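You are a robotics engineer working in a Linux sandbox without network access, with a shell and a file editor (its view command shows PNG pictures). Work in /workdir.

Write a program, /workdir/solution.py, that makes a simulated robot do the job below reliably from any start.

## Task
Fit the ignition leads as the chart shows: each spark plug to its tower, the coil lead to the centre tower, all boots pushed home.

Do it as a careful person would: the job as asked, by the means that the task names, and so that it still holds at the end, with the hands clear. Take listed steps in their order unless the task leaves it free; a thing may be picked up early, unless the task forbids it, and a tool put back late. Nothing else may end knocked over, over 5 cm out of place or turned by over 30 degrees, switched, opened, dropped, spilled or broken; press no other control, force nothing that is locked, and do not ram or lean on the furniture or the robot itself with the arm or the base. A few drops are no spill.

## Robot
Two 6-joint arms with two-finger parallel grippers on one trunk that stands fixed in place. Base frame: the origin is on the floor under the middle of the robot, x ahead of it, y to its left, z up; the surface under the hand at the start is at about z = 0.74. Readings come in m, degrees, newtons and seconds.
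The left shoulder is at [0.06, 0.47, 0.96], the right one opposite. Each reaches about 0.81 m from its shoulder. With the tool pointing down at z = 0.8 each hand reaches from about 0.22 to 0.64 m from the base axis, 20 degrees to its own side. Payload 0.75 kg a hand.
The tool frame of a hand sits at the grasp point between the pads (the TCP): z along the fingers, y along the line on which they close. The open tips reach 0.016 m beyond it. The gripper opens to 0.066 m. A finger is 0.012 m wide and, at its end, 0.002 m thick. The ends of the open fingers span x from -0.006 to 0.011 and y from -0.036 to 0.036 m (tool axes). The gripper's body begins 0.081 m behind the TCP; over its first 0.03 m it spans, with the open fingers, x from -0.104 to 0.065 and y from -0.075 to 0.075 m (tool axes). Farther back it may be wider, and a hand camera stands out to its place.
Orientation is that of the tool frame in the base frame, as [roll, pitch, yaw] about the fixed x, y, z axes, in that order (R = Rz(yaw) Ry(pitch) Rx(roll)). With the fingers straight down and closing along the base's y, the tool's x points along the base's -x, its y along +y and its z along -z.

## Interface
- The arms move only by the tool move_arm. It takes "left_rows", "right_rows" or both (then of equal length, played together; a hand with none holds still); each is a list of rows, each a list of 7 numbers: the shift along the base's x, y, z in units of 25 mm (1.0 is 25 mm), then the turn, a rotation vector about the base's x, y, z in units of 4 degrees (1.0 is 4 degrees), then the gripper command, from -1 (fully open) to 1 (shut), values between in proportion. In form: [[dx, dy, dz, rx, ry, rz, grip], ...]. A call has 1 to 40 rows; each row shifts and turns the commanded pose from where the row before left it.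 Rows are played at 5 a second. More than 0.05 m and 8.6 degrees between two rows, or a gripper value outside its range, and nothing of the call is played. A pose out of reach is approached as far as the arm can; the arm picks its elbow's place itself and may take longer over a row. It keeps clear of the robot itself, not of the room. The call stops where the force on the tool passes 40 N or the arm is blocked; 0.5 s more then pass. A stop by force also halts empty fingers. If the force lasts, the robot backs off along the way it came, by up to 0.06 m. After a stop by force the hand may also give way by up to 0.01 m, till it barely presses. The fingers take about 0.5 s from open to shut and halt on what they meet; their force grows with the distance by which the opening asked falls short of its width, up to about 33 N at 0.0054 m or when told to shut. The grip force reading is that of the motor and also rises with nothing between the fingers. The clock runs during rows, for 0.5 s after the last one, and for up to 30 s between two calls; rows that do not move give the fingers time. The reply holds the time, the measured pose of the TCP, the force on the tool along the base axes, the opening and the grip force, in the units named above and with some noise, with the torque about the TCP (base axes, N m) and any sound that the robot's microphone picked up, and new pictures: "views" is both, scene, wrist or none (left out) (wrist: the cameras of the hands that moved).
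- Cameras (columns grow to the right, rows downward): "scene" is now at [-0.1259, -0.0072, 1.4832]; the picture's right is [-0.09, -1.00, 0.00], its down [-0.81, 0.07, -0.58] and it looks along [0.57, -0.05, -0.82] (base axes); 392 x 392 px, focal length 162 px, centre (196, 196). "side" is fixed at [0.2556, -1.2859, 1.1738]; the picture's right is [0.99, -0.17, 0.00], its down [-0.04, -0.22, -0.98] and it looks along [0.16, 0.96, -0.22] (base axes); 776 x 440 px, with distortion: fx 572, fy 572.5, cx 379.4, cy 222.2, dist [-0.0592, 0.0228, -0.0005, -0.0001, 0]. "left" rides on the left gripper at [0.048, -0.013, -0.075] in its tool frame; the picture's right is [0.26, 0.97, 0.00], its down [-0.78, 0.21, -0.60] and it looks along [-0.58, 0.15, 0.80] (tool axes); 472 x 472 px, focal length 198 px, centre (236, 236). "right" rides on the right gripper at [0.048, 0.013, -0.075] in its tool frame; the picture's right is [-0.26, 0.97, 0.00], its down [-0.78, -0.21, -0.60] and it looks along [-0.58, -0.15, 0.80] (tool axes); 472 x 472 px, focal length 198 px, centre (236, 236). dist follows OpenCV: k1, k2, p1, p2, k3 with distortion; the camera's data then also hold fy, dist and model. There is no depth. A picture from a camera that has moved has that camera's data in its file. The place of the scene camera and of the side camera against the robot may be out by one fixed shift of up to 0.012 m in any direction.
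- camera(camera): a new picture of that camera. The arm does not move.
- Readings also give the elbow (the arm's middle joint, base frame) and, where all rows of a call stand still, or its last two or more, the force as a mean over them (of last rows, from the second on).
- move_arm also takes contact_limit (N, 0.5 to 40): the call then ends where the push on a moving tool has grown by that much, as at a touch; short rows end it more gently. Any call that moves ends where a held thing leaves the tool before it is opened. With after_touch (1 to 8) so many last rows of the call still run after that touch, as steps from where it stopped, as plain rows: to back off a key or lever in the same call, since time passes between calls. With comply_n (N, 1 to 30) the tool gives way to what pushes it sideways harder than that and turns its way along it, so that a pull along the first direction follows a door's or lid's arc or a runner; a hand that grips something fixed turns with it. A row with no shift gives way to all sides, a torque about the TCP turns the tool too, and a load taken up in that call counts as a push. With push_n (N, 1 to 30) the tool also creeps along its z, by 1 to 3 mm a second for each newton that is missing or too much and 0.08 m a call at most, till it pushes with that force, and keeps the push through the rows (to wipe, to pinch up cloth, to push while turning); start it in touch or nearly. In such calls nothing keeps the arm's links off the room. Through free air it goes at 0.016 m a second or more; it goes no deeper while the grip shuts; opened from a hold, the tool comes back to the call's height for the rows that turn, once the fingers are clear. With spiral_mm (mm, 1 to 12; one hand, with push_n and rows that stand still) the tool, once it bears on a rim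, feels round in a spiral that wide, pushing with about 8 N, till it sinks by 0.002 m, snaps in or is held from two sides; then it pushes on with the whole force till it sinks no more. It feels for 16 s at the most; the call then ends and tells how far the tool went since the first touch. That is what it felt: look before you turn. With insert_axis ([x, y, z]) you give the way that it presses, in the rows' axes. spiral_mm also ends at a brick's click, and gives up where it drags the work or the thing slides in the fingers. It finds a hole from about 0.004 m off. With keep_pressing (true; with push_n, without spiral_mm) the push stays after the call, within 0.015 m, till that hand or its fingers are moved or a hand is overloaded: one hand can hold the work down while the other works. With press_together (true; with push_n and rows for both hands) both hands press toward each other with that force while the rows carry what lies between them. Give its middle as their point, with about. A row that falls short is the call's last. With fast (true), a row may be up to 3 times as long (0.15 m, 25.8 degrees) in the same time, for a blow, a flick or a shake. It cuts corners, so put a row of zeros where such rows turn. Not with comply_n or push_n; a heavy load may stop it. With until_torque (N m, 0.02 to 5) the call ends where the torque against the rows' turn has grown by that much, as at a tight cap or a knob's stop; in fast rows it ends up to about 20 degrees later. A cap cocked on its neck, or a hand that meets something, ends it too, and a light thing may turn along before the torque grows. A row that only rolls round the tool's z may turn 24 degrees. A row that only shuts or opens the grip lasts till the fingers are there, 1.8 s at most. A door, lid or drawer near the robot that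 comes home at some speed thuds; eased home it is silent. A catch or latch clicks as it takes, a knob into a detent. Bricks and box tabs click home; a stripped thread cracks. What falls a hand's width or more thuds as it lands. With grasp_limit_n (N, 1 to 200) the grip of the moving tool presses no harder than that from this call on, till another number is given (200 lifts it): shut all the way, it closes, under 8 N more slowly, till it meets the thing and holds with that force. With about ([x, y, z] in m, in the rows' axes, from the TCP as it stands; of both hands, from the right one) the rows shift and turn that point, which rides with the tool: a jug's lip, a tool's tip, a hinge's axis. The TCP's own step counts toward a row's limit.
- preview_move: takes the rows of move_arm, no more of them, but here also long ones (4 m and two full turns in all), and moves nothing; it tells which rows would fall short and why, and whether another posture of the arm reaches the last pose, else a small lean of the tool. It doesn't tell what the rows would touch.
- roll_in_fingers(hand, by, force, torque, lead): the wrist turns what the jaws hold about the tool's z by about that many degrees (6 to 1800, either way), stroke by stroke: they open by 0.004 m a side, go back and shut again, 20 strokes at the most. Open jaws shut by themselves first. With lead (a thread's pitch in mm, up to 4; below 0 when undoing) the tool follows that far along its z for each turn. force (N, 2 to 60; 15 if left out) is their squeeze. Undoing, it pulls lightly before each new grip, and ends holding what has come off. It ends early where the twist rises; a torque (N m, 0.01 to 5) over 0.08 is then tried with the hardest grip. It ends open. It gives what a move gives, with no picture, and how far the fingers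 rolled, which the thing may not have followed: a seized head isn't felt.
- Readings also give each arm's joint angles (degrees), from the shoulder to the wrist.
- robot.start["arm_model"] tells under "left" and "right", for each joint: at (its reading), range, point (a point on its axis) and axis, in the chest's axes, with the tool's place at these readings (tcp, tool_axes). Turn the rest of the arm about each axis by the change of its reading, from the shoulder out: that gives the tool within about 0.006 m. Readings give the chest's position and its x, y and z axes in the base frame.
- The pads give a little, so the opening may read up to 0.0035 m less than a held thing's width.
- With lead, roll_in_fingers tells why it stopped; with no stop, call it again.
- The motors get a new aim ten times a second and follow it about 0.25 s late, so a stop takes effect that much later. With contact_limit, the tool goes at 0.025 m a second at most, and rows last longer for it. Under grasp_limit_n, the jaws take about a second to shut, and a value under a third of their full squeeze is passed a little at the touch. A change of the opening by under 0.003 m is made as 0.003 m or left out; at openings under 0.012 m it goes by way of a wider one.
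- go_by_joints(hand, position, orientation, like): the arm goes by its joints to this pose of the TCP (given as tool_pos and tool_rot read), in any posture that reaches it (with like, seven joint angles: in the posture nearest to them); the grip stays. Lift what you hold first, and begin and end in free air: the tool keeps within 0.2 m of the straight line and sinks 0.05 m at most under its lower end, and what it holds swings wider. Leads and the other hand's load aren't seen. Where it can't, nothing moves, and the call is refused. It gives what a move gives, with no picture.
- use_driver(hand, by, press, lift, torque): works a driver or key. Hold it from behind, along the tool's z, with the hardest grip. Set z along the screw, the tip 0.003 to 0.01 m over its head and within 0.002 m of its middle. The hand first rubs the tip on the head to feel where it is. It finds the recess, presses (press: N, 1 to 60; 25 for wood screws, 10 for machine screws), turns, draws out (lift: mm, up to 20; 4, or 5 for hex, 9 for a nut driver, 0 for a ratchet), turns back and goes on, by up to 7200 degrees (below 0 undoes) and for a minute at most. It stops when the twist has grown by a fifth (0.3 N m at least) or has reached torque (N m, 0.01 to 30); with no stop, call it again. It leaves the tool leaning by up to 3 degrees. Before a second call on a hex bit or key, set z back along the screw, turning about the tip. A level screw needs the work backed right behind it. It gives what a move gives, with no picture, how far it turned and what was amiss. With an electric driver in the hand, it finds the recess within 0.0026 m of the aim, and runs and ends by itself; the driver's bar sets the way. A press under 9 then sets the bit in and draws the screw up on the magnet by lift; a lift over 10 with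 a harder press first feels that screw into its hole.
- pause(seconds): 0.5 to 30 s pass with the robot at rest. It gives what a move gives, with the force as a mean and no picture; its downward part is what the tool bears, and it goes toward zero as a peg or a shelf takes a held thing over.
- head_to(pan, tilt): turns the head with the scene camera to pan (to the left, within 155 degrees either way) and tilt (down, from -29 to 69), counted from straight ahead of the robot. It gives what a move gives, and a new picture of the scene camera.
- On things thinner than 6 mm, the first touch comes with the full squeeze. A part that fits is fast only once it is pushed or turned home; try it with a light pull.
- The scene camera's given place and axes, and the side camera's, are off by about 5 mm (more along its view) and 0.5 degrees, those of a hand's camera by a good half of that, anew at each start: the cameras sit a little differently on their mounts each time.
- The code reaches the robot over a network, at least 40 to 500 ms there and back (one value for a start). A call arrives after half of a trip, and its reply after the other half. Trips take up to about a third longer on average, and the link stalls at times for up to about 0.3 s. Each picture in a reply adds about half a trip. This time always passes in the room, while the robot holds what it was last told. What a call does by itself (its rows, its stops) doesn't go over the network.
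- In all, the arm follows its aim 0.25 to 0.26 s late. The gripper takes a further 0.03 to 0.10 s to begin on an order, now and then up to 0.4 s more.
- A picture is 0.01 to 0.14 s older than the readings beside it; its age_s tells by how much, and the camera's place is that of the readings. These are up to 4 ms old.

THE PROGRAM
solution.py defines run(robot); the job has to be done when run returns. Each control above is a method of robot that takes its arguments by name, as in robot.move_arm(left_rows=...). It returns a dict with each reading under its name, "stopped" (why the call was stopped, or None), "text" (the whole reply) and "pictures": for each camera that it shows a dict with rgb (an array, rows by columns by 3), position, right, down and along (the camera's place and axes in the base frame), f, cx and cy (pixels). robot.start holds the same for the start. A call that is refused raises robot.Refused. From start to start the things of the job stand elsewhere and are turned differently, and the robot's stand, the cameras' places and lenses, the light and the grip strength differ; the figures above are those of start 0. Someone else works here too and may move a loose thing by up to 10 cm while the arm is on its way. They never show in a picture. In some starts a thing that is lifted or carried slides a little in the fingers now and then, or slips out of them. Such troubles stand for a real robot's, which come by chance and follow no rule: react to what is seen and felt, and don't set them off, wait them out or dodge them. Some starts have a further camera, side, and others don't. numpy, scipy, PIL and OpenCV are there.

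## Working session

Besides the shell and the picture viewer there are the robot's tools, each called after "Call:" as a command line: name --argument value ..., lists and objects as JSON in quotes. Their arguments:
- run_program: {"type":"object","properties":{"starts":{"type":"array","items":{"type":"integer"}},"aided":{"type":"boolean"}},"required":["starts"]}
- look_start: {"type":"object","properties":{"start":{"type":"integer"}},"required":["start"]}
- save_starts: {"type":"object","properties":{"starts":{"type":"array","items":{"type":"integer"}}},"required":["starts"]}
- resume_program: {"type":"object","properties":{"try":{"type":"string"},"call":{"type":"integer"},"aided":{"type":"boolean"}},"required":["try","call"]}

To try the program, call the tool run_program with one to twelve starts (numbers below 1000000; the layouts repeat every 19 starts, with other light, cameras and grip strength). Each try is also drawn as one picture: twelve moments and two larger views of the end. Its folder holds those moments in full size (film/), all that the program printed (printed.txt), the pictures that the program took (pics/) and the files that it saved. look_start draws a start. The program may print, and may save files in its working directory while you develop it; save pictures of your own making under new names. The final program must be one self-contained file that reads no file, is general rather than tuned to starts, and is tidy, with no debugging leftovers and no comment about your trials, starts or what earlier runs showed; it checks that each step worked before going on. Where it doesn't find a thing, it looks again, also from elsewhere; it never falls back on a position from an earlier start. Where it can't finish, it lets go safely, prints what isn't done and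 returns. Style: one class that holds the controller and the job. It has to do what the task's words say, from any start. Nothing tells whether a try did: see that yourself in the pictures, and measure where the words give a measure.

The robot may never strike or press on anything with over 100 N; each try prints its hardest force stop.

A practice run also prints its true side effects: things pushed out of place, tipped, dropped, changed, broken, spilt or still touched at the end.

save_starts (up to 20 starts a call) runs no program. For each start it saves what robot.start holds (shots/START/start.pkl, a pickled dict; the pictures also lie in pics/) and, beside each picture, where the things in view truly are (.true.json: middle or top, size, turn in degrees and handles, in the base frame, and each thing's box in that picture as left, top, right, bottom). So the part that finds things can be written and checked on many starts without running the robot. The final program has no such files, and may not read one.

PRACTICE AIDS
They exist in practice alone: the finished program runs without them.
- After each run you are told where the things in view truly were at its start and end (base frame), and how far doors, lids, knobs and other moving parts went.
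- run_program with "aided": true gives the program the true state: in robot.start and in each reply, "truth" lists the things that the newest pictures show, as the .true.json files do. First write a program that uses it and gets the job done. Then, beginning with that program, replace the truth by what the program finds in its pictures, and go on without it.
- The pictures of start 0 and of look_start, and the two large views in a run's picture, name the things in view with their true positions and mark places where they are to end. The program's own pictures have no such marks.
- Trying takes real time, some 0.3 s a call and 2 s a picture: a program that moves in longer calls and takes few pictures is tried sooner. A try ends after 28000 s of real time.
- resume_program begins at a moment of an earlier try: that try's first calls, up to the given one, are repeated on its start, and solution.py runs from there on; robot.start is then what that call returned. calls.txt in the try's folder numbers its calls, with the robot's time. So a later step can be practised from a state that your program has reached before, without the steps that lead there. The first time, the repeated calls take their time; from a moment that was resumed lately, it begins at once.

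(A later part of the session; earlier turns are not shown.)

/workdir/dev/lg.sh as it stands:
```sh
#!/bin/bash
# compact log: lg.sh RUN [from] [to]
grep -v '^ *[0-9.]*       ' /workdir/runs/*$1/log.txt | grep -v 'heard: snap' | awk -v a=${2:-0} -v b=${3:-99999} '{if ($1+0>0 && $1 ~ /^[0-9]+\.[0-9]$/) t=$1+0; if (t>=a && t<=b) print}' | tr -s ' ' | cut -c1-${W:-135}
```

View /workdir/v/a.png

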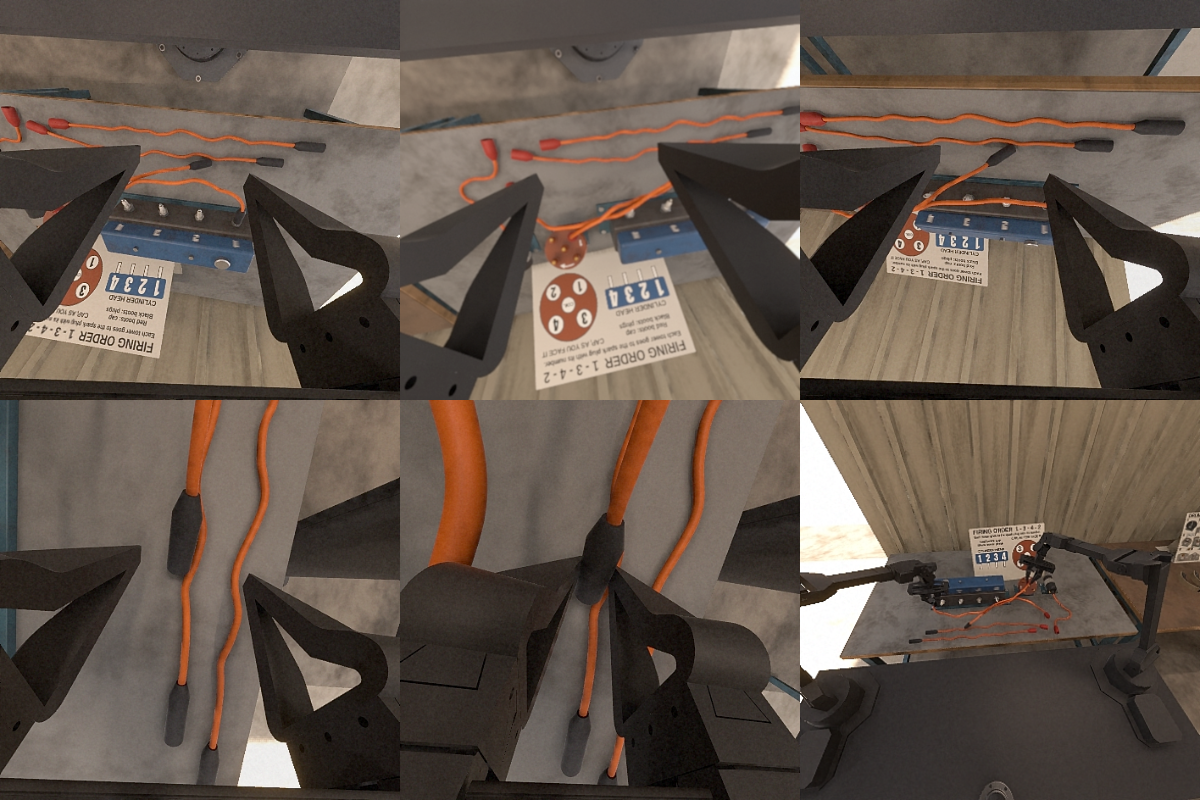

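```bash
cd /workdir && W=125 dev/lg.sh 018_start22 | grep -v "held \|PUSH\|SIGHT\|PRESS.*snapped True\|STOCK\|plan drag" | head -44; for r in 20 25 27 28 31 36 37; do echo == $r; W=100 dev/lg.sh 018_start$r | grep "DRAG\|FIT\|PRINT S\|snapped False" | awk '{printf "%s | ", ($2=="FIT")?"FIT":$0} END {print ""}' | sed 's/s0\.[0-9]*//g; s/PRINT Setback://g' | cut -c1-600; done
```

```text
 69.7 plan b[449 346 747]h91e-0s0.95 0.6
 69.7 plan r[435 -199 752]h-91e10s0.95 1.4
 69.7 FIT the lead of plug 1
 69.7 PICK left b[449 346 747]h91e-0s0.95 cost 0.6 slant 60 head 91 roll 0 front 0.450
 69.7 PICK right r[435 -199 752]h-91e10s0.95 cost 1.4 slant 53 head -78 roll 6 front 0.423
 118.1 TUG 454 -> 486 [ 5. -6. -2.] [ 5. 10. -4.]
 219.2 plan b[434 220 748]h104e2s0.94 None
 219.2 plan r[535 -314 749]h-70e-5s0.94 None
 219.2 DRAG b[434 220 748]h104e2s0.94 -> [382 186 748]
 219.2 PICK left b[434 220 748]h104e2s0.94 cost 1.3 slant 120 head 104 roll 0 front 0.306
 257.7 [reply] stopped in row 2 (left hand): the force on the tool changed by as much as was asked; the commanded pose now li
 284.9 plan b[385 204 749]h94e3s0.94 1.6
 284.9 plan r[536 -312 750]h-79e3s0.94 None
 284.9 DRAG r[536 -312 750]h-79e3s0.94 -> [377 -294 750]
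 284.9 PICK right r[536 -312 750]h-79e3s0.94 cost 6.6 slant 105 head 102 roll -16 front 0.292
 353.4 plan b[383 240 749]h106e2s0.84 None
 353.4 plan r[373 -297 751]h-102e3s0.95 0.9
 353.4 DRAG b[383 240 749]h106e2s0.84 -> [382 189 748]
 353.4 PICK left b[383 240 749]h106e2s0.84 cost 3.4 slant 86 head -39 roll 1 front 0.295
 388.4 [reply] stopped in row 12 (left hand): the force on the tool passed its limit at 40 N (the readings are from after the
PRINT Setback: stopped in row 12 (left hand): the force on the tool passed its limit at 40 N (the readings are from after the
 390.6 [reply] stopped in row 2 (left hand): the force on the tool changed by as much as was asked; the commanded pose now li
 416.7 plan b[382 247 750]h106e5s0.96 3.9
 416.7 plan r[371 -286 751]h-110e5s0.97 0.9
 416.7 FIT the lead of plug 2
 416.7 PICK left b[382 247 750]h106e5s0.96 cost 3.9 slant 79 head 92 roll -15 front 0.296
 416.7 PICK right r[371 -286 751]h-110e5s0.97 cost 0.9 slant 70 head -110 roll 0 front 0.296
 465.6 TUG 465 -> 485 [ 3. -7. -3.] [ 4. 7. -3.]
 569.2 plan b[329 253 748]h101e1s0.91 3.6
 569.2 plan r[328 -291 750]h-93e0s0.81 0.4
 569.2 FIT the lead of plug 3
 569.2 PICK left b[329 253 748]h101e1s0.91 cost 3.6 slant 60 head 101 roll 8 front 0.278
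 569.2 PICK right r[328 -291 750]h-93e0s0.81 cost 0.4 slant 60 head -93 roll 0 front 0.278
PRINT Setback: something bars the way of the left hand
== 20
 63.0 DRAG b[452 252 745]h94e1 -> [300 238 746] |  124.0 DRAG r[497 -260 746]h-69e1 -> [385 -298 747] | FIT | FIT | FIT | FIT | FIT | 
== 25
 76.8 DRAG b[465 229 750]h91e1 -> [338 216 750] |  151.2 DRAG r[478 -293 752]h-88e-1 -> [334 -317 752] | FIT |  385.5 DRAG b[368 247 751]h91e1 -> [378 235 750] | FIT | FIT | FIT | 
== 27
 66.1 DRAG r[447 -200 750]h-95e2 -> [354 -196 751] |  132.0 DRAG b[492 320 747]h75e1 -> [351 330 749] |  197.0 DRAG b[422 240 747]h91e-0 -> [341 213 749] |  257.7 DRAG r[433 -316 750]h-91e1 -> [383 -300 751] | FIT | FIT | FIT | FIT | FIT | 
== 28
 64.9 DRAG b[455 219 751]h93e2 -> [388 208 751] |  stopped in row 6 (left hand): the held thing left the tool; the commanded pose is now |  128.2 DRAG b[431 227 750]h102e-1 -> [388 219 751] |  190.7 DRAG r[477 -314 752]h-92e3 -> [320 -317 752] |  249.8 DRAG r[317 -319 756]h-105e19 -> [315 -325 752] |  310.8 DRAG r[369 -172 752]h-90e1 -> [379 -164 752] | FIT | FIT |  a black boot is no longer where it was seen | FIT |  699.8 DRAG r[364 -284 746]h-83e0GUESS -> [366 -272 752] | FIT | FIT | FIT | 
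== 31
 70.6 DRAG r[442 -185 750]h-96e2 -> [353 -184 751] | FIT | FIT | FIT | FIT | FIT | 
== 36
 62.1 DRAG r[473 -120 754]h-80e-3 -> [344 -115 753] |  124.7 DRAG b[464 275 749]h86e-2 -> [313 307 751] | FIT |  320.3 DRAG b[294 134 764]h153e-57 -> [313 311 751] | FIT |  a red boot is no longer where it was seen | FIT |  a black boot is no longer where it was seen | FIT |  524.6 PRESS left from -6 to -2.1 on False snapped False -2:6 |  579.1 PRESS right from -6 to 1.6 on False snapped False -2:6 | FIT | FIT | FIT | 
== 37
 69.7 DRAG b[441 258 749]h95e-1 -> [383 246 749] |  138.7 DRAG r[498 -283 751]h-85e-1 -> [324 -290 751] | FIT |  352.4 DRAG b[389 247 749]h97e1 -> [383 241 749] | FIT |  the two boots are not of one lead | FIT | FIT | FIT | FIT | 
```

```bash
cd /workdir && wc -l src/*.py && cat dev/build.sh && free -m && nproc
```

```text
   78 src/a_head.py
  201 src/b_geom.py
  155 src/c_pictures.py
  234 src/d_parts.py
   98 src/e_cables.py
   58 src/f_chart.py
  199 src/g_plan.py
  262 src/m_motion.py
  415 src/n_job.py
 1700 total
#!/bin/bash
# build.sh [experiment file]: dev build with logging; without an argument the final build
cd /workdir
cat src/*.py > dev/prog.py
if [ -n "$1" ]; then cat dev/prog.py dev/dbg.py dev/$1 > solution.py; else cp dev/prog.py solution.py; fi
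python3 -m py_compile solution.py && rm -rf __pycache__
               total        used        free      shared  buff/cache   available
Mem:            3984         288        3771          13          95        3695
Swap:              0           0           0
2
```

```bash
cd /workdir && cat src/a_head.py src/b_geom.py src/c_pictures.py
```

```text
"""Fits the ignition leads of a bench engine: plugs to towers as its chart shows, the coil lead to the centre."""
from contextlib import suppress
from heapq import heappop, heappush
from itertools import combinations, islice, product
from types import SimpleNamespace as Record

import cv2
import numpy as np
from numpy.linalg import norm
from scipy import ndimage
from scipy.optimize import least_squares, linear_sum_assignment
from scipy.spatial import cKDTree
from scipy.spatial.transform import Rotation

HANDS = ("left", "right")
SIDE = {"left": 1.0, "right": -1.0}
OTHER = {"left": "right", "right": "left"}
X, Y, Z = np.eye(3)

# The robot. Lengths are in metres and angles in degrees, but joint values are in radians.
JOINTS = [0, 1, 3, 4, 5, 6]
JOINT_PLAY = np.radians([0.12, 1.1, 0.45, 0.12, 0.25, 0.12])  # half the band in which friction holds a joint
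JOINT_STIFFNESS = np.degrees([3.0, 4.0, 4.2, 0.9, 2.9, 0.9])  # N m a radian
FULL_OPENING, WRIST_REACH = 0.066, 0.585
PAD = np.array([0.003, 0, 0.01])  # where the pads bear on a boot, in the tool's frame
POINTING_DOWN = np.diag([-1.0, 1.0, -1.0])
# Sections of a finger, as (z, least x, greatest x, inner y, outer y), with y counted from its pad.
FINGER = np.array([(17, -3, 8, 0, 2), (-5, -11, 13, 0, 10), (-40, -25, 21, 1, 25), (-55, -30, 25, 3, 38),
                   (-78, -30, 19, 3, 42)]) / 1000
# Boxes, as least and greatest x, y and z in millimetres: the gripper's rail, two cameras and wrist, and the stand.
GRIPPER = [(-28, 18, -75, 75, -102, -75), (15, 65, -26, 26, -97, -72), (-112, -25, -23, 23, -142, -93),
           (-32, 32, -32, 32, -215, -100)]
STAND = (-300, 170, -620, 620, 780, 835)

# The parts.
TOWER_RING = 0.033
PLUG_PITCH, PLUG_RISE, CHART_LEAN = 0.09, 25, 30
# Round parts as (depth behind the tip or mouth, radius).
SHAPES = {"black": np.array([(0, 9), (44, 9), (56, 4.5)]) / 1000,
          "red": np.array([(0, 10.5), (28.5, 10.5), (40.5, 4.5)]) / 1000,
          "plug": np.array([(6, 3.7), (10, 5.25), (29, 5.25)]) / 1000,
          "coil": np.array([(0, 14), (25, 14), (30, 5)]) / 1000,
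          "cable": np.array([(0, 3.5)]) / 1000}
# The head's plate, block and cover, from the bench under the middle of the plug tips.
HEAD = [(33, 160, -207, 207, 0, 7), (49, 141, -181, 181, 0, 86), (56, 134, -173, 173, 86, 132)]
# The plates of distributor and coil and the distributor's bracket, from the bench under the centre tower's tip.
PLATES = [(42, 137, -51, 51, 0, 7), (48, 130, -190, -100, 0, 7), (55, 120, -25, 25, 0, 60)]
LEAD_LENGTH, COIL_LEAD_LENGTH, CABLE_RADIUS = 0.495, 0.29, 0.0035

# The job.
HAND_FOR = {"black": "left", "red": "right"}
GRASP_DEPTH = {"black": 0.03, "red": 0.025, "cable": 0.0}  # behind the mouth
HOME_DEPTH = {"black": 0.031, "red": 0.016}  # of the mouth past the tip of its plug or tower
HOVER, TRAVEL_HEIGHT = 0.045, 0.29
LEASH = 0.43  # how far a held boot may be from the seated one of its lead
MOST_PUSH = 30  # newtons
PUSH_ROLLS = range(-45, 76, 5)
MOST_ROUNDS, MOST_TRIES = 40, 12  # of looking and acting: in all, and for one lead
AIMS = np.array([(0, 0), (0, 3), (0, -3), (3, 0), (-3, 0), (0, 6), (0, -6)]) / 1000  # tried in turn, as (left, up)
MOST_DOUBT = 40.0  # the cost of a cable's course at which its ends are no longer taken to be of one lead
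FAIR_COST, MOST_COST = 4.0, 9.0  # of a grasp or a push that is good enough, and that is still worth trying
TOWER_ORDER = (1, -1), (-1, -1), (1, 1), (0, 0), (-1, 1)  # as (left, up): no boot then bars the way to a later one


def mirrored(*stations):
    return [(station, np.multiply(station, [1, -1, 1, -1, 1, -1])) for station in stations]


# Where the hands look from. The tour is varied enough to calibrate the arms; the overview keeps above fitted leads.
TOUR = mirrored((0.33, 0.17, 0.30, -15, 5, 0), (0.38, 0.14, 0.24, -15, -12, -8), (0.33, 0.14, 0.20, -10, 15, -10),
                (0.32, 0.20, 0.21, 35, 10, 0), (0.37, 0.30, 0.19, 20, -10, 10), (0.42, 0.36, 0.22, -15, -12, 0),
                (0.40, 0.38, 0.20, -65, 10, 0), (0.30, 0.30, 0.22, -30, 15, 0))
CLOSE_UP = [((0.43, 0.22, 0.19, -20, -15, 0), (0.45, -0.28, 0.19, 35, 0, 0)),
            ((0.38, 0.18, 0.12, 0, 10, -10), (0.45, -0.22, 0.18, 0, 10, 0)),
            ((0.37, 0.05, 0.13, -10, 12, -20), (0.48, -0.22, 0.20, 0, -10, 15)),
            ((0.42, 0.07, 0.19, -30, -5, -15), (0.44, -0.19, 0.19, -25, 5, 0))]
OVERVIEW = mirrored((0.28, 0.33, 0.29, -15, 0, 0), (0.38, 0.35, 0.29, -15, -28, 0), (0.36, 0.14, 0.29, -10, -28, -8),
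                    (0.27, 0.14, 0.29, -10, 0, -8), (0.215, 0.13, 0.17, -15, 30, 0), (0.23, 0.31, 0.17, -25, 28, 0))


# ---------------------------------------------------------------------------------------------- geometry

def unit(v):
    v = np.asarray(v, float)
    return v / np.maximum(norm(v, axis=-1, keepdims=True), 1e-12)


def spin(vector):
    """The rotation matrix of a rotation vector."""
    return cv2.Rodrigues(np.asarray(vector, float))[0]


def spin_between(start, end):
    """The rotation vector that takes one orientation to another."""
    return Rotation.from_matrix(end @ start.T).as_rotvec()


def turn(axis, degrees):
    return spin(unit(axis) * np.radians(degrees))


def angle(a, b):
    return np.degrees(np.arccos(np.clip(unit(a) @ unit(b), -1, 1)))


def leaning(heading, tilt, roll=0.0):
    """The tool's orientation when it points down, tilted toward a heading and rolled about that heading."""
    return turn(Z, heading) @ turn(X, roll) @ turn(Y, -tilt) @ POINTING_DOWN


def frame_along(axis):
    """Columns: the axis, the level direction to its left, and the upward direction across it."""
    left = np.cross(Z, axis)
    left = unit(left) if norm(left) > 1e-6 else Y
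    return np.column_stack([axis, left, np.cross(axis, left)])


def between(start, end, share):
    """The pose at a share of the way from one pose to another."""
    return start[0] + share * (end[0] - start[0]), spin(share * spin_between(start[1], end[1])) @ start[1]


def row_between(start, end):
    """The shift and turn from one pose to another, in the units of the robot's rows."""
    return np.r_[(end[0] - start[0]) / 0.025, np.degrees(spin_between(start[1], end[1])) / 4]


def box_points(low, high, step):
    spans = (np.arange(a, b, step, dtype=np.float32) for a, b in zip(low, high))
    return np.stack(np.meshgrid(*spans, indexing="ij"), -1)


def ramp(values, low, high):
    return np.clip((values - low) / (high - low), 0, 1)


# ------------------------------------------------------------------------------------------------ solids

def box(limits, place=np.zeros(3), frame=np.eye(3)):
    """A box from its least and greatest x, y and z, in millimetres, in a frame."""
    low, high = np.reshape(limits, (3, 2)).T / 1000
    return Record(centre=place + frame @ (low + high) / 2, frame=frame, half=(high - low) / 2, round=False)


def rod(start, end, radius):
    half = np.array([norm(end - start) / 2, radius, radius])
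    return Record(centre=(start + end) / 2, frame=frame_along(unit(end - start)), half=half, round=True)


def clearance(solids, points):
    """How far each point is from the nearest solid; below zero inside one."""
    least = np.ones(np.shape(points)[:-1])
    for solid in solids:
        local = np.abs((points - solid.centre) @ solid.frame)
        if solid.round:
            local = np.stack([local[..., 0], norm(local[..., 1:], axis=-1)], -1)
        beyond = local - solid.half[:local.shape[-1]]
        least = np.minimum(least, norm(np.maximum(beyond, 0), axis=-1) + np.minimum(beyond.max(-1), 0))
    return least


def skin(solid, step):
    """Points on a solid's surface."""
    counts = np.ceil(2 * solid.half / step).astype(int) + 1
    cube = np.stack(np.meshgrid(*(np.linspace(-1, 1, count) for count in counts)), -1).reshape(-1, 3)
    cube = cube[np.abs(cube).max(1) == 1]
    if solid.round:
        cube[:, 1:] = unit(cube[:, 1:]) * np.abs(cube[:, 1:]).max(1, keepdims=True)
    return solid.centre + cube * solid.half @ solid.frame.T


# -------------------------------------------------------------------------------------------- kinematics

def forward(arm, q):
    """The tool's place and orientation at joint angles q, the arm's Jacobian, and the places of its joints."""
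    R, shift, axes, points = np.eye(3), np.zeros(3), [], []
    for axis, point, change in zip(arm.axes, arm.points, q - arm.rest):
        axes.append(R @ axis)
        points.append(R @ point + shift)
        step = spin(axis * change)
        shift = shift + R @ (point - step @ point)
        R = R @ step
    place = R @ arm.tool[0] + shift
    jacobian = np.vstack([np.cross(axes, place - np.array(points)).T, np.transpose(axes)])
    return place, R @ arm.tool[1], jacobian, points


def inverse(arm, pose, q):
    """The joint angles near q that give a pose, or None where the arm cannot take it."""
    for _ in range(40):
        place, R, jacobian, _ = forward(arm, q)
        error = np.r_[pose[0] - place, spin_between(R, pose[1])]
        if norm(error) < 1e-5:
            return q if np.all((q > arm.limits[:, 0]) & (q < arm.limits[:, 1])) else None
        step = np.linalg.solve(jacobian.T @ jacobian + 1e-7 * np.eye(6), jacobian.T @ error)
        q = q + step * min(1.0, 0.4 / np.abs(step).max())
    return None


def arm_solids(arm, q):
    """The upper arm, the forearm and the parts of the gripper at true joint angles q."""
    place, R, _, joints = forward(arm, q)
    links = [rod(joints[1], joints[2], 0.06), rod(joints[2], joints[4], 0.045)]
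    return links + [box(limits, place, R) for limits in GRIPPER + [(-30, 25, -60, 60, -75, 17)]]


def camera_pose(arm, view, errors):
    """Where a hand's camera truly was, given the errors of the six joint readings and of the camera's mount."""
    read, true = forward(arm, view.q), forward(arm, view.q + errors[:6])
    twist = true[1] @ read[1].T
    place = view.read_place + view.read_axes @ errors[6:9]
    return true[0] + twist @ (place - read[0]), twist @ view.read_axes @ spin(errors[9:])


# ----------------------------------------------------------------------------------------------- cameras

def project(view, points):
    """Pixel places (column, row) of points; those behind the camera land far outside the picture."""
    local = (points - view.place) @ view.axes
    depth = local[..., 2:]
    return np.where(depth > 0.005, local[..., :2] / np.maximum(depth, 0.005) * view.f + view.centre, -1e4)


def sight_lines(view, pixels):
    """Unit directions of pixels in the camera's own axes."""
    flat = (np.asarray(pixels, float) - view.centre) / view.f
    return unit(np.concatenate([flat, np.ones_like(flat[..., :1])], -1))


def rays(view, pixels):
    return sight_lines(view, pixels) @ view.axes.T


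def sample(image, pixels):
    """The image's values at fractional pixels, zero outside it."""
    flat = np.asarray(pixels, np.float32).reshape(-1, 2)
    padded = np.zeros((-(-max(len(flat), 1) // 1024) * 1024, 2), np.float32)
    padded[:len(flat)] = flat
    values = cv2.remap(image, padded.reshape(-1, 1024, 2), None, cv2.INTER_LINEAR)
    return values.reshape(-1, *image.shape[2:])[:len(flat)].reshape(*np.shape(pixels)[:-1], *image.shape[2:])


def meeting_points(start_a, along_a, start_b, along_b):
    """Where pairs of rays pass closest, how far apart they pass, and the lesser distance along them."""
    cosine, gap = (along_a * along_b).sum(-1), start_b - start_a
    on_a, on_b = (gap * along_a).sum(-1), (gap * along_b).sum(-1)
    spread = np.maximum(1 - cosine ** 2, 1e-9)
    reach_a, reach_b = (on_a - cosine * on_b) / spread, (cosine * on_a - on_b) / spread
    a, b = start_a + reach_a[..., None] * along_a, start_b + reach_b[..., None] * along_b
    return (a + b) / 2, norm(a - b, axis=-1), np.minimum(reach_a, reach_b)


def epipolar_errors(gap, along_a, along_b):
    """By what angle pairs of rays, which start a gap apart, fail to meet."""
    normal_a, normal_b = np.cross(gap, along_a), np.cross(gap, along_b)
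    return (normal_a * along_b).sum(-1) / np.sqrt((normal_a ** 2 + normal_b ** 2).sum(-1) + 1e-12)


def find_features(view):
    grey = cv2.cvtColor(view.rgb, cv2.COLOR_RGB2GRAY)
    free = cv2.erode(view.free, np.ones((9, 9))).astype(np.uint8)
    points, descriptions = cv2.SIFT_create(1500, contrastThreshold=0.01).detectAndCompute(grey, free)
    if len(points) < 2:
        return np.zeros((0, 3)), np.zeros((0, 128))
    pixels = np.array([point.pt for point in points]) - 0.25
    return sight_lines(view, pixels), np.sqrt(descriptions / descriptions.sum(1, keepdims=True))


def match_features(a, b, tolerance):
    """Sight lines of the features that two views share, as far as their present poses allow within an angle."""
    (lines_a, looks_a), (lines_b, looks_b) = a.features, b.features
    if min(len(lines_a), len(lines_b)) < 2 or norm(b.place - a.place) < 0.025:
        return np.zeros((0, 3)), np.zeros((0, 3))
    distance = 2 - 2 * looks_a @ looks_b.T
    best, nearest = distance.argmin(1), np.partition(distance, 1, axis=1)
    good = (nearest[:, 0] < 0.55 * nearest[:, 1]) & (distance.argmin(0)[best] == np.arange(len(best)))
    errors = epipolar_errors(b.place - a.place, lines_a @ a.axes.T, lines_b[best] @ b.axes.T)
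    good &= np.abs(errors) < np.radians(tolerance)
    return lines_a[good], lines_b[best[good]]


def clear_of_fingers(view):
    """One where the picture shows the room, zero where it shows the gripper."""
    free = np.ones(view.rgb.shape[:2], np.float32)
    corners = np.array([(x, y + view.opening / 2, z) for z, *sides in FINGER for x, y in product(sides[:2], sides[2:])])
    for side in (1, -1):
        local = (view.tool[0] + corners * [1, side, 1] @ view.tool[1].T - view.place) @ view.axes
        pixels = np.int32(local[:, :2] / np.maximum(local[:, 2:], 0.002) * view.f + view.centre)
        for first in range(0, len(corners) - 4, 4):
            cv2.fillConvexPoly(free, cv2.convexHull(pixels[first:first + 8]), 0)
    free[int(0.94 * len(free)):] = 0
    return cv2.erode(free, np.ones((7, 7)))


def disc(size):
    return cv2.getStructuringElement(cv2.MORPH_ELLIPSE, (size, size))


def redness(colour):
    return (colour[..., 0] - colour[..., 1]) / (colour[..., 0] + colour[..., 1] + 0.05)


def clear_of(view, solids):
    """One where the picture shows none of the solids."""
    free = np.ones(view.rgb.shape[:2], np.float32)
    for solid in solids:
        pixels = project(view, skin(solid, max(0.02, solid.half.max() / 15)))
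        pixels = np.int32(pixels[np.abs(pixels).max(1) < 5000])
        if len(pixels):
            cv2.fillConvexPoly(free, cv2.convexHull(pixels), 0)
    return cv2.erode(free, np.ones((5, 5)))


def weighed(image, weight):
    return np.dstack([image * weight, weight]).astype(np.float32)


def agreement(views, images, points, doubt=1.0, guess=0.0):
    """The mean of weighed images at points; doubt counts as so many more views that show the guess."""
    total = np.array([guess * doubt, doubt], np.float32)
    for view, image in zip(views, images):
        total = total + sample(image, project(view, points))
    return total[..., 0] / total[..., 1]


def brass_spots(view):
    """The middles of small bright spots on a red-brown ground."""
    lift = cv2.morphologyEx(cv2.GaussianBlur(view.colour[..., 1], (0, 0), 0.7), cv2.MORPH_TOPHAT, disc(17))
    ground = cv2.morphologyEx(redness(view.colour), cv2.MORPH_CLOSE, disc(17))
    core = (lift > 0.45 * cv2.dilate(lift, disc(9))) & (lift > 0.15) & (ground > 0.2) & (view.free > 0)
    _, _, stats, middles = cv2.connectedComponentsWithStats(core.astype(np.uint8))
    sizes = stats[:, 2:4]
    return middles[(stats[:, 4] >= 4) & (sizes.max(1) < 18) & (stats[:, 4] > 0.45 * sizes.max(1) ** 2)]


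def nearest_spots(views, spots, points):
    """For each view and point, the way in pixels from the point's picture to the nearest spot."""
    pixels = [project(view, points) for view in views]
    return np.array([own[cKDTree(own).query(at)[1]] - at for own, at in zip(spots, pixels)])


def find_cap(views):
    """The distributor cap: its axis, its centre tower's tip and those of the ring; None if it isn't seen."""
    seen = [(view, spots) for view in views for spots in [brass_spots(view)] if len(spots)]
    points = [np.zeros((0, 3))]
    for (a, spots_a), (b, spots_b) in combinations(seen, 2):
        along_a, along_b = rays(a, spots_a)[:, None], rays(b, spots_b)[None]
        meeting, apart, reach = meeting_points(a.place, along_a, b.place, along_b)
        points.append(meeting[(apart < 0.002) & (reach > 0.05) & (reach < 0.5) & ((along_a * along_b).sum(-1) < 0.98)])
    points = np.concatenate(points)
    if len(points) < 5:
        return None
    views, spots = zip(*seen)
    support = ramp(norm(nearest_spots(views, spots, points), axis=-1), 2.5, 0.5).sum(0)
    tips = []
    for k in np.argsort(-support):
        if len(tips) < 25 and support[k] > 2 and all(norm(points[k] - points[tip]) > 0.012 for tip in tips):
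            tips.append(k)
    best, best_support = None, 0
    for centre in tips:
        near = [tip for tip in tips if abs(norm(points[tip] - points[centre]) - TOWER_RING) < 0.005]
        for a, b in combinations(near, 2):
            first, second = points[a] - points[centre], points[b] - points[centre]
            if abs(angle(first, second) - 90) < 10:
                R = Rotation.align_vectors([first, second], [Y, Z])[0].as_matrix()
                pattern = points[centre] + TOWER_RING * np.array([0 * X, Y, Z, -Y, -Z]) @ R.T
                votes = ramp(norm(nearest_spots(views, spots, pattern), axis=-1), 4, 1).sum(0)
                if votes.min() > 1.5 and votes.sum() > best_support:
                    best, best_support = (points[centre], R), votes.sum()
    if best is None:
        return None

    def pattern(trial):
        return best[0] + trial[:3] + trial[6] * np.array([0 * X, Y, Z, -Y, -Z]) @ (spin(trial[3:6]) @ best[1]).T

    def misses(trial):
        return nearest_spots(views, spots, pattern(trial)).ravel()

    fit = least_squares(misses, np.r_[np.zeros(6), TOWER_RING], loss="arctan", x_scale=[1] * 3 + [30] * 3 + [1]).x
    tips, axis = pattern(fit), (spin(fit[3:6]) @ best[1])[:, 0]
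    return Record(centre=tips[0], ring=tips[1:], axis=axis * np.sign(axis[2]))


def plug_axis(yaw):
    """The direction in which a plug stands out of a head that is turned by yaw."""
    return turn(Z, yaw) @ turn(Y, PLUG_RISE) @ -X


def find_plug_row(views, cap):
    """The rough places of the four plug tips, from left to right, and their axis; None if they aren't seen."""
    step, low = 0.003, cap.centre + [-0.14, 0.05, -0.09]
    grid = box_points(low, low + [0.2, 0.52, 0.1], step)
    lifts = [cv2.morphologyEx(view.colour.min(2), cv2.MORPH_TOPHAT, disc(21)) for view in views]
    white = agreement(views, [weighed(ramp(lift, 0.1, 0.6), view.free) for view, lift in zip(views, lifts)], grid)
    best, best_score = None, 0.3
    for yaw in range(-15, 16, 2):
        axis, row = plug_axis(yaw), turn(Z, yaw) @ Y * PLUG_PITCH
        up = frame_along(axis)[:, 2]

        def at(*shifts):
            return sum(ndimage.shift(white, -np.round(shift / step), order=0) for shift in shifts) / len(shifts)

        beside = (side * 0.016 - axis * 0.015 for side in (up, -up, unit(row), -unit(row)))
        single = at(*(-axis * depth for depth in (0.01, 0.018, 0.026))) - 0.5 * at(axis * 0.01, *beside)
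        score = sum(ndimage.shift(single, np.round(k * row / step), order=0) for k in range(4)) / 4
        if score.max() > best_score:
            first = grid.reshape(-1, 3)[score.argmax()]
            best, best_score = Record(tips=first - np.arange(4)[:, None] * row, axis=axis), score.max()
    return best


def model_rig(plugs, cap, table, bench_points):
    """The bench and what is bolted to it, as solids and as points on their skin."""
    left = unit((plugs[0].tip - plugs[-1].tip) * [1, 1, 0])
    frame = np.column_stack([np.cross(left, Z), left, Z])
    head, post = (np.r_[point[:2], table] for point in (np.mean([plug.tip for plug in plugs], 0), cap.centre))
    on_top = bench_points[np.abs(bench_points[:, 2] - table) < 0.003]
    edge = np.quantile((on_top - head) @ frame[:, 0], 0.002)
    coil = [post + frame @ [x, -0.145, 0.04] for x in (0.008, 0.038, 0.137)]
    rig = Record(
        frame=frame, head=head, post=post, edge=edge, centre=(plugs[0].tip[1] + cap.centre[1]) / 2,
        coil=part_at("coil", coil[1], frame[:, 0], fixed=True), stand=box(STAND),
        bench=box((1000 * edge, 700, -700, 600, -40, 0), head, frame),
        dark=[box(limits, head, frame) for limits in HEAD] + [box(limits, post, frame) for limits in PLATES]
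        + [rod(*coil[:2], 0.014), rod(*coil[1:], 0.029)],
        cap=[rod(cap.centre - 0.023 * cap.axis, cap.centre - 0.085 * cap.axis, 0.049)]
        + [rod(tip - near * cap.axis, tip - far * cap.axis, radius)
           for tip in (cap.centre, *cap.ring) for near, far, radius in ((-0.003, 0.003, 0.004), (0.003, 0.023, 0.0065))],
        plugs=[rod(plug.tip - near * plug.axis, plug.tip - far * plug.axis, radius)
               for plug in plugs for near, far, radius in ((0, 0.034, 0.006), (0.034, 0.056, 0.012))])
    rig.skin = np.vstack([skin(solid, 0.004) for solid in rig.cap + rig.plugs] + [skin(solid, 0.008) for solid in rig.dark])
    rig.skin = np.vstack([rig.skin, head + np.outer(np.arange(-0.7, 0.6, 0.004), left) + frame @ [edge - 0.007, 0, -0.008]])
    rig.stand_skin = skin(box((100, *STAND[1:])), 0.015)
    return rig
```

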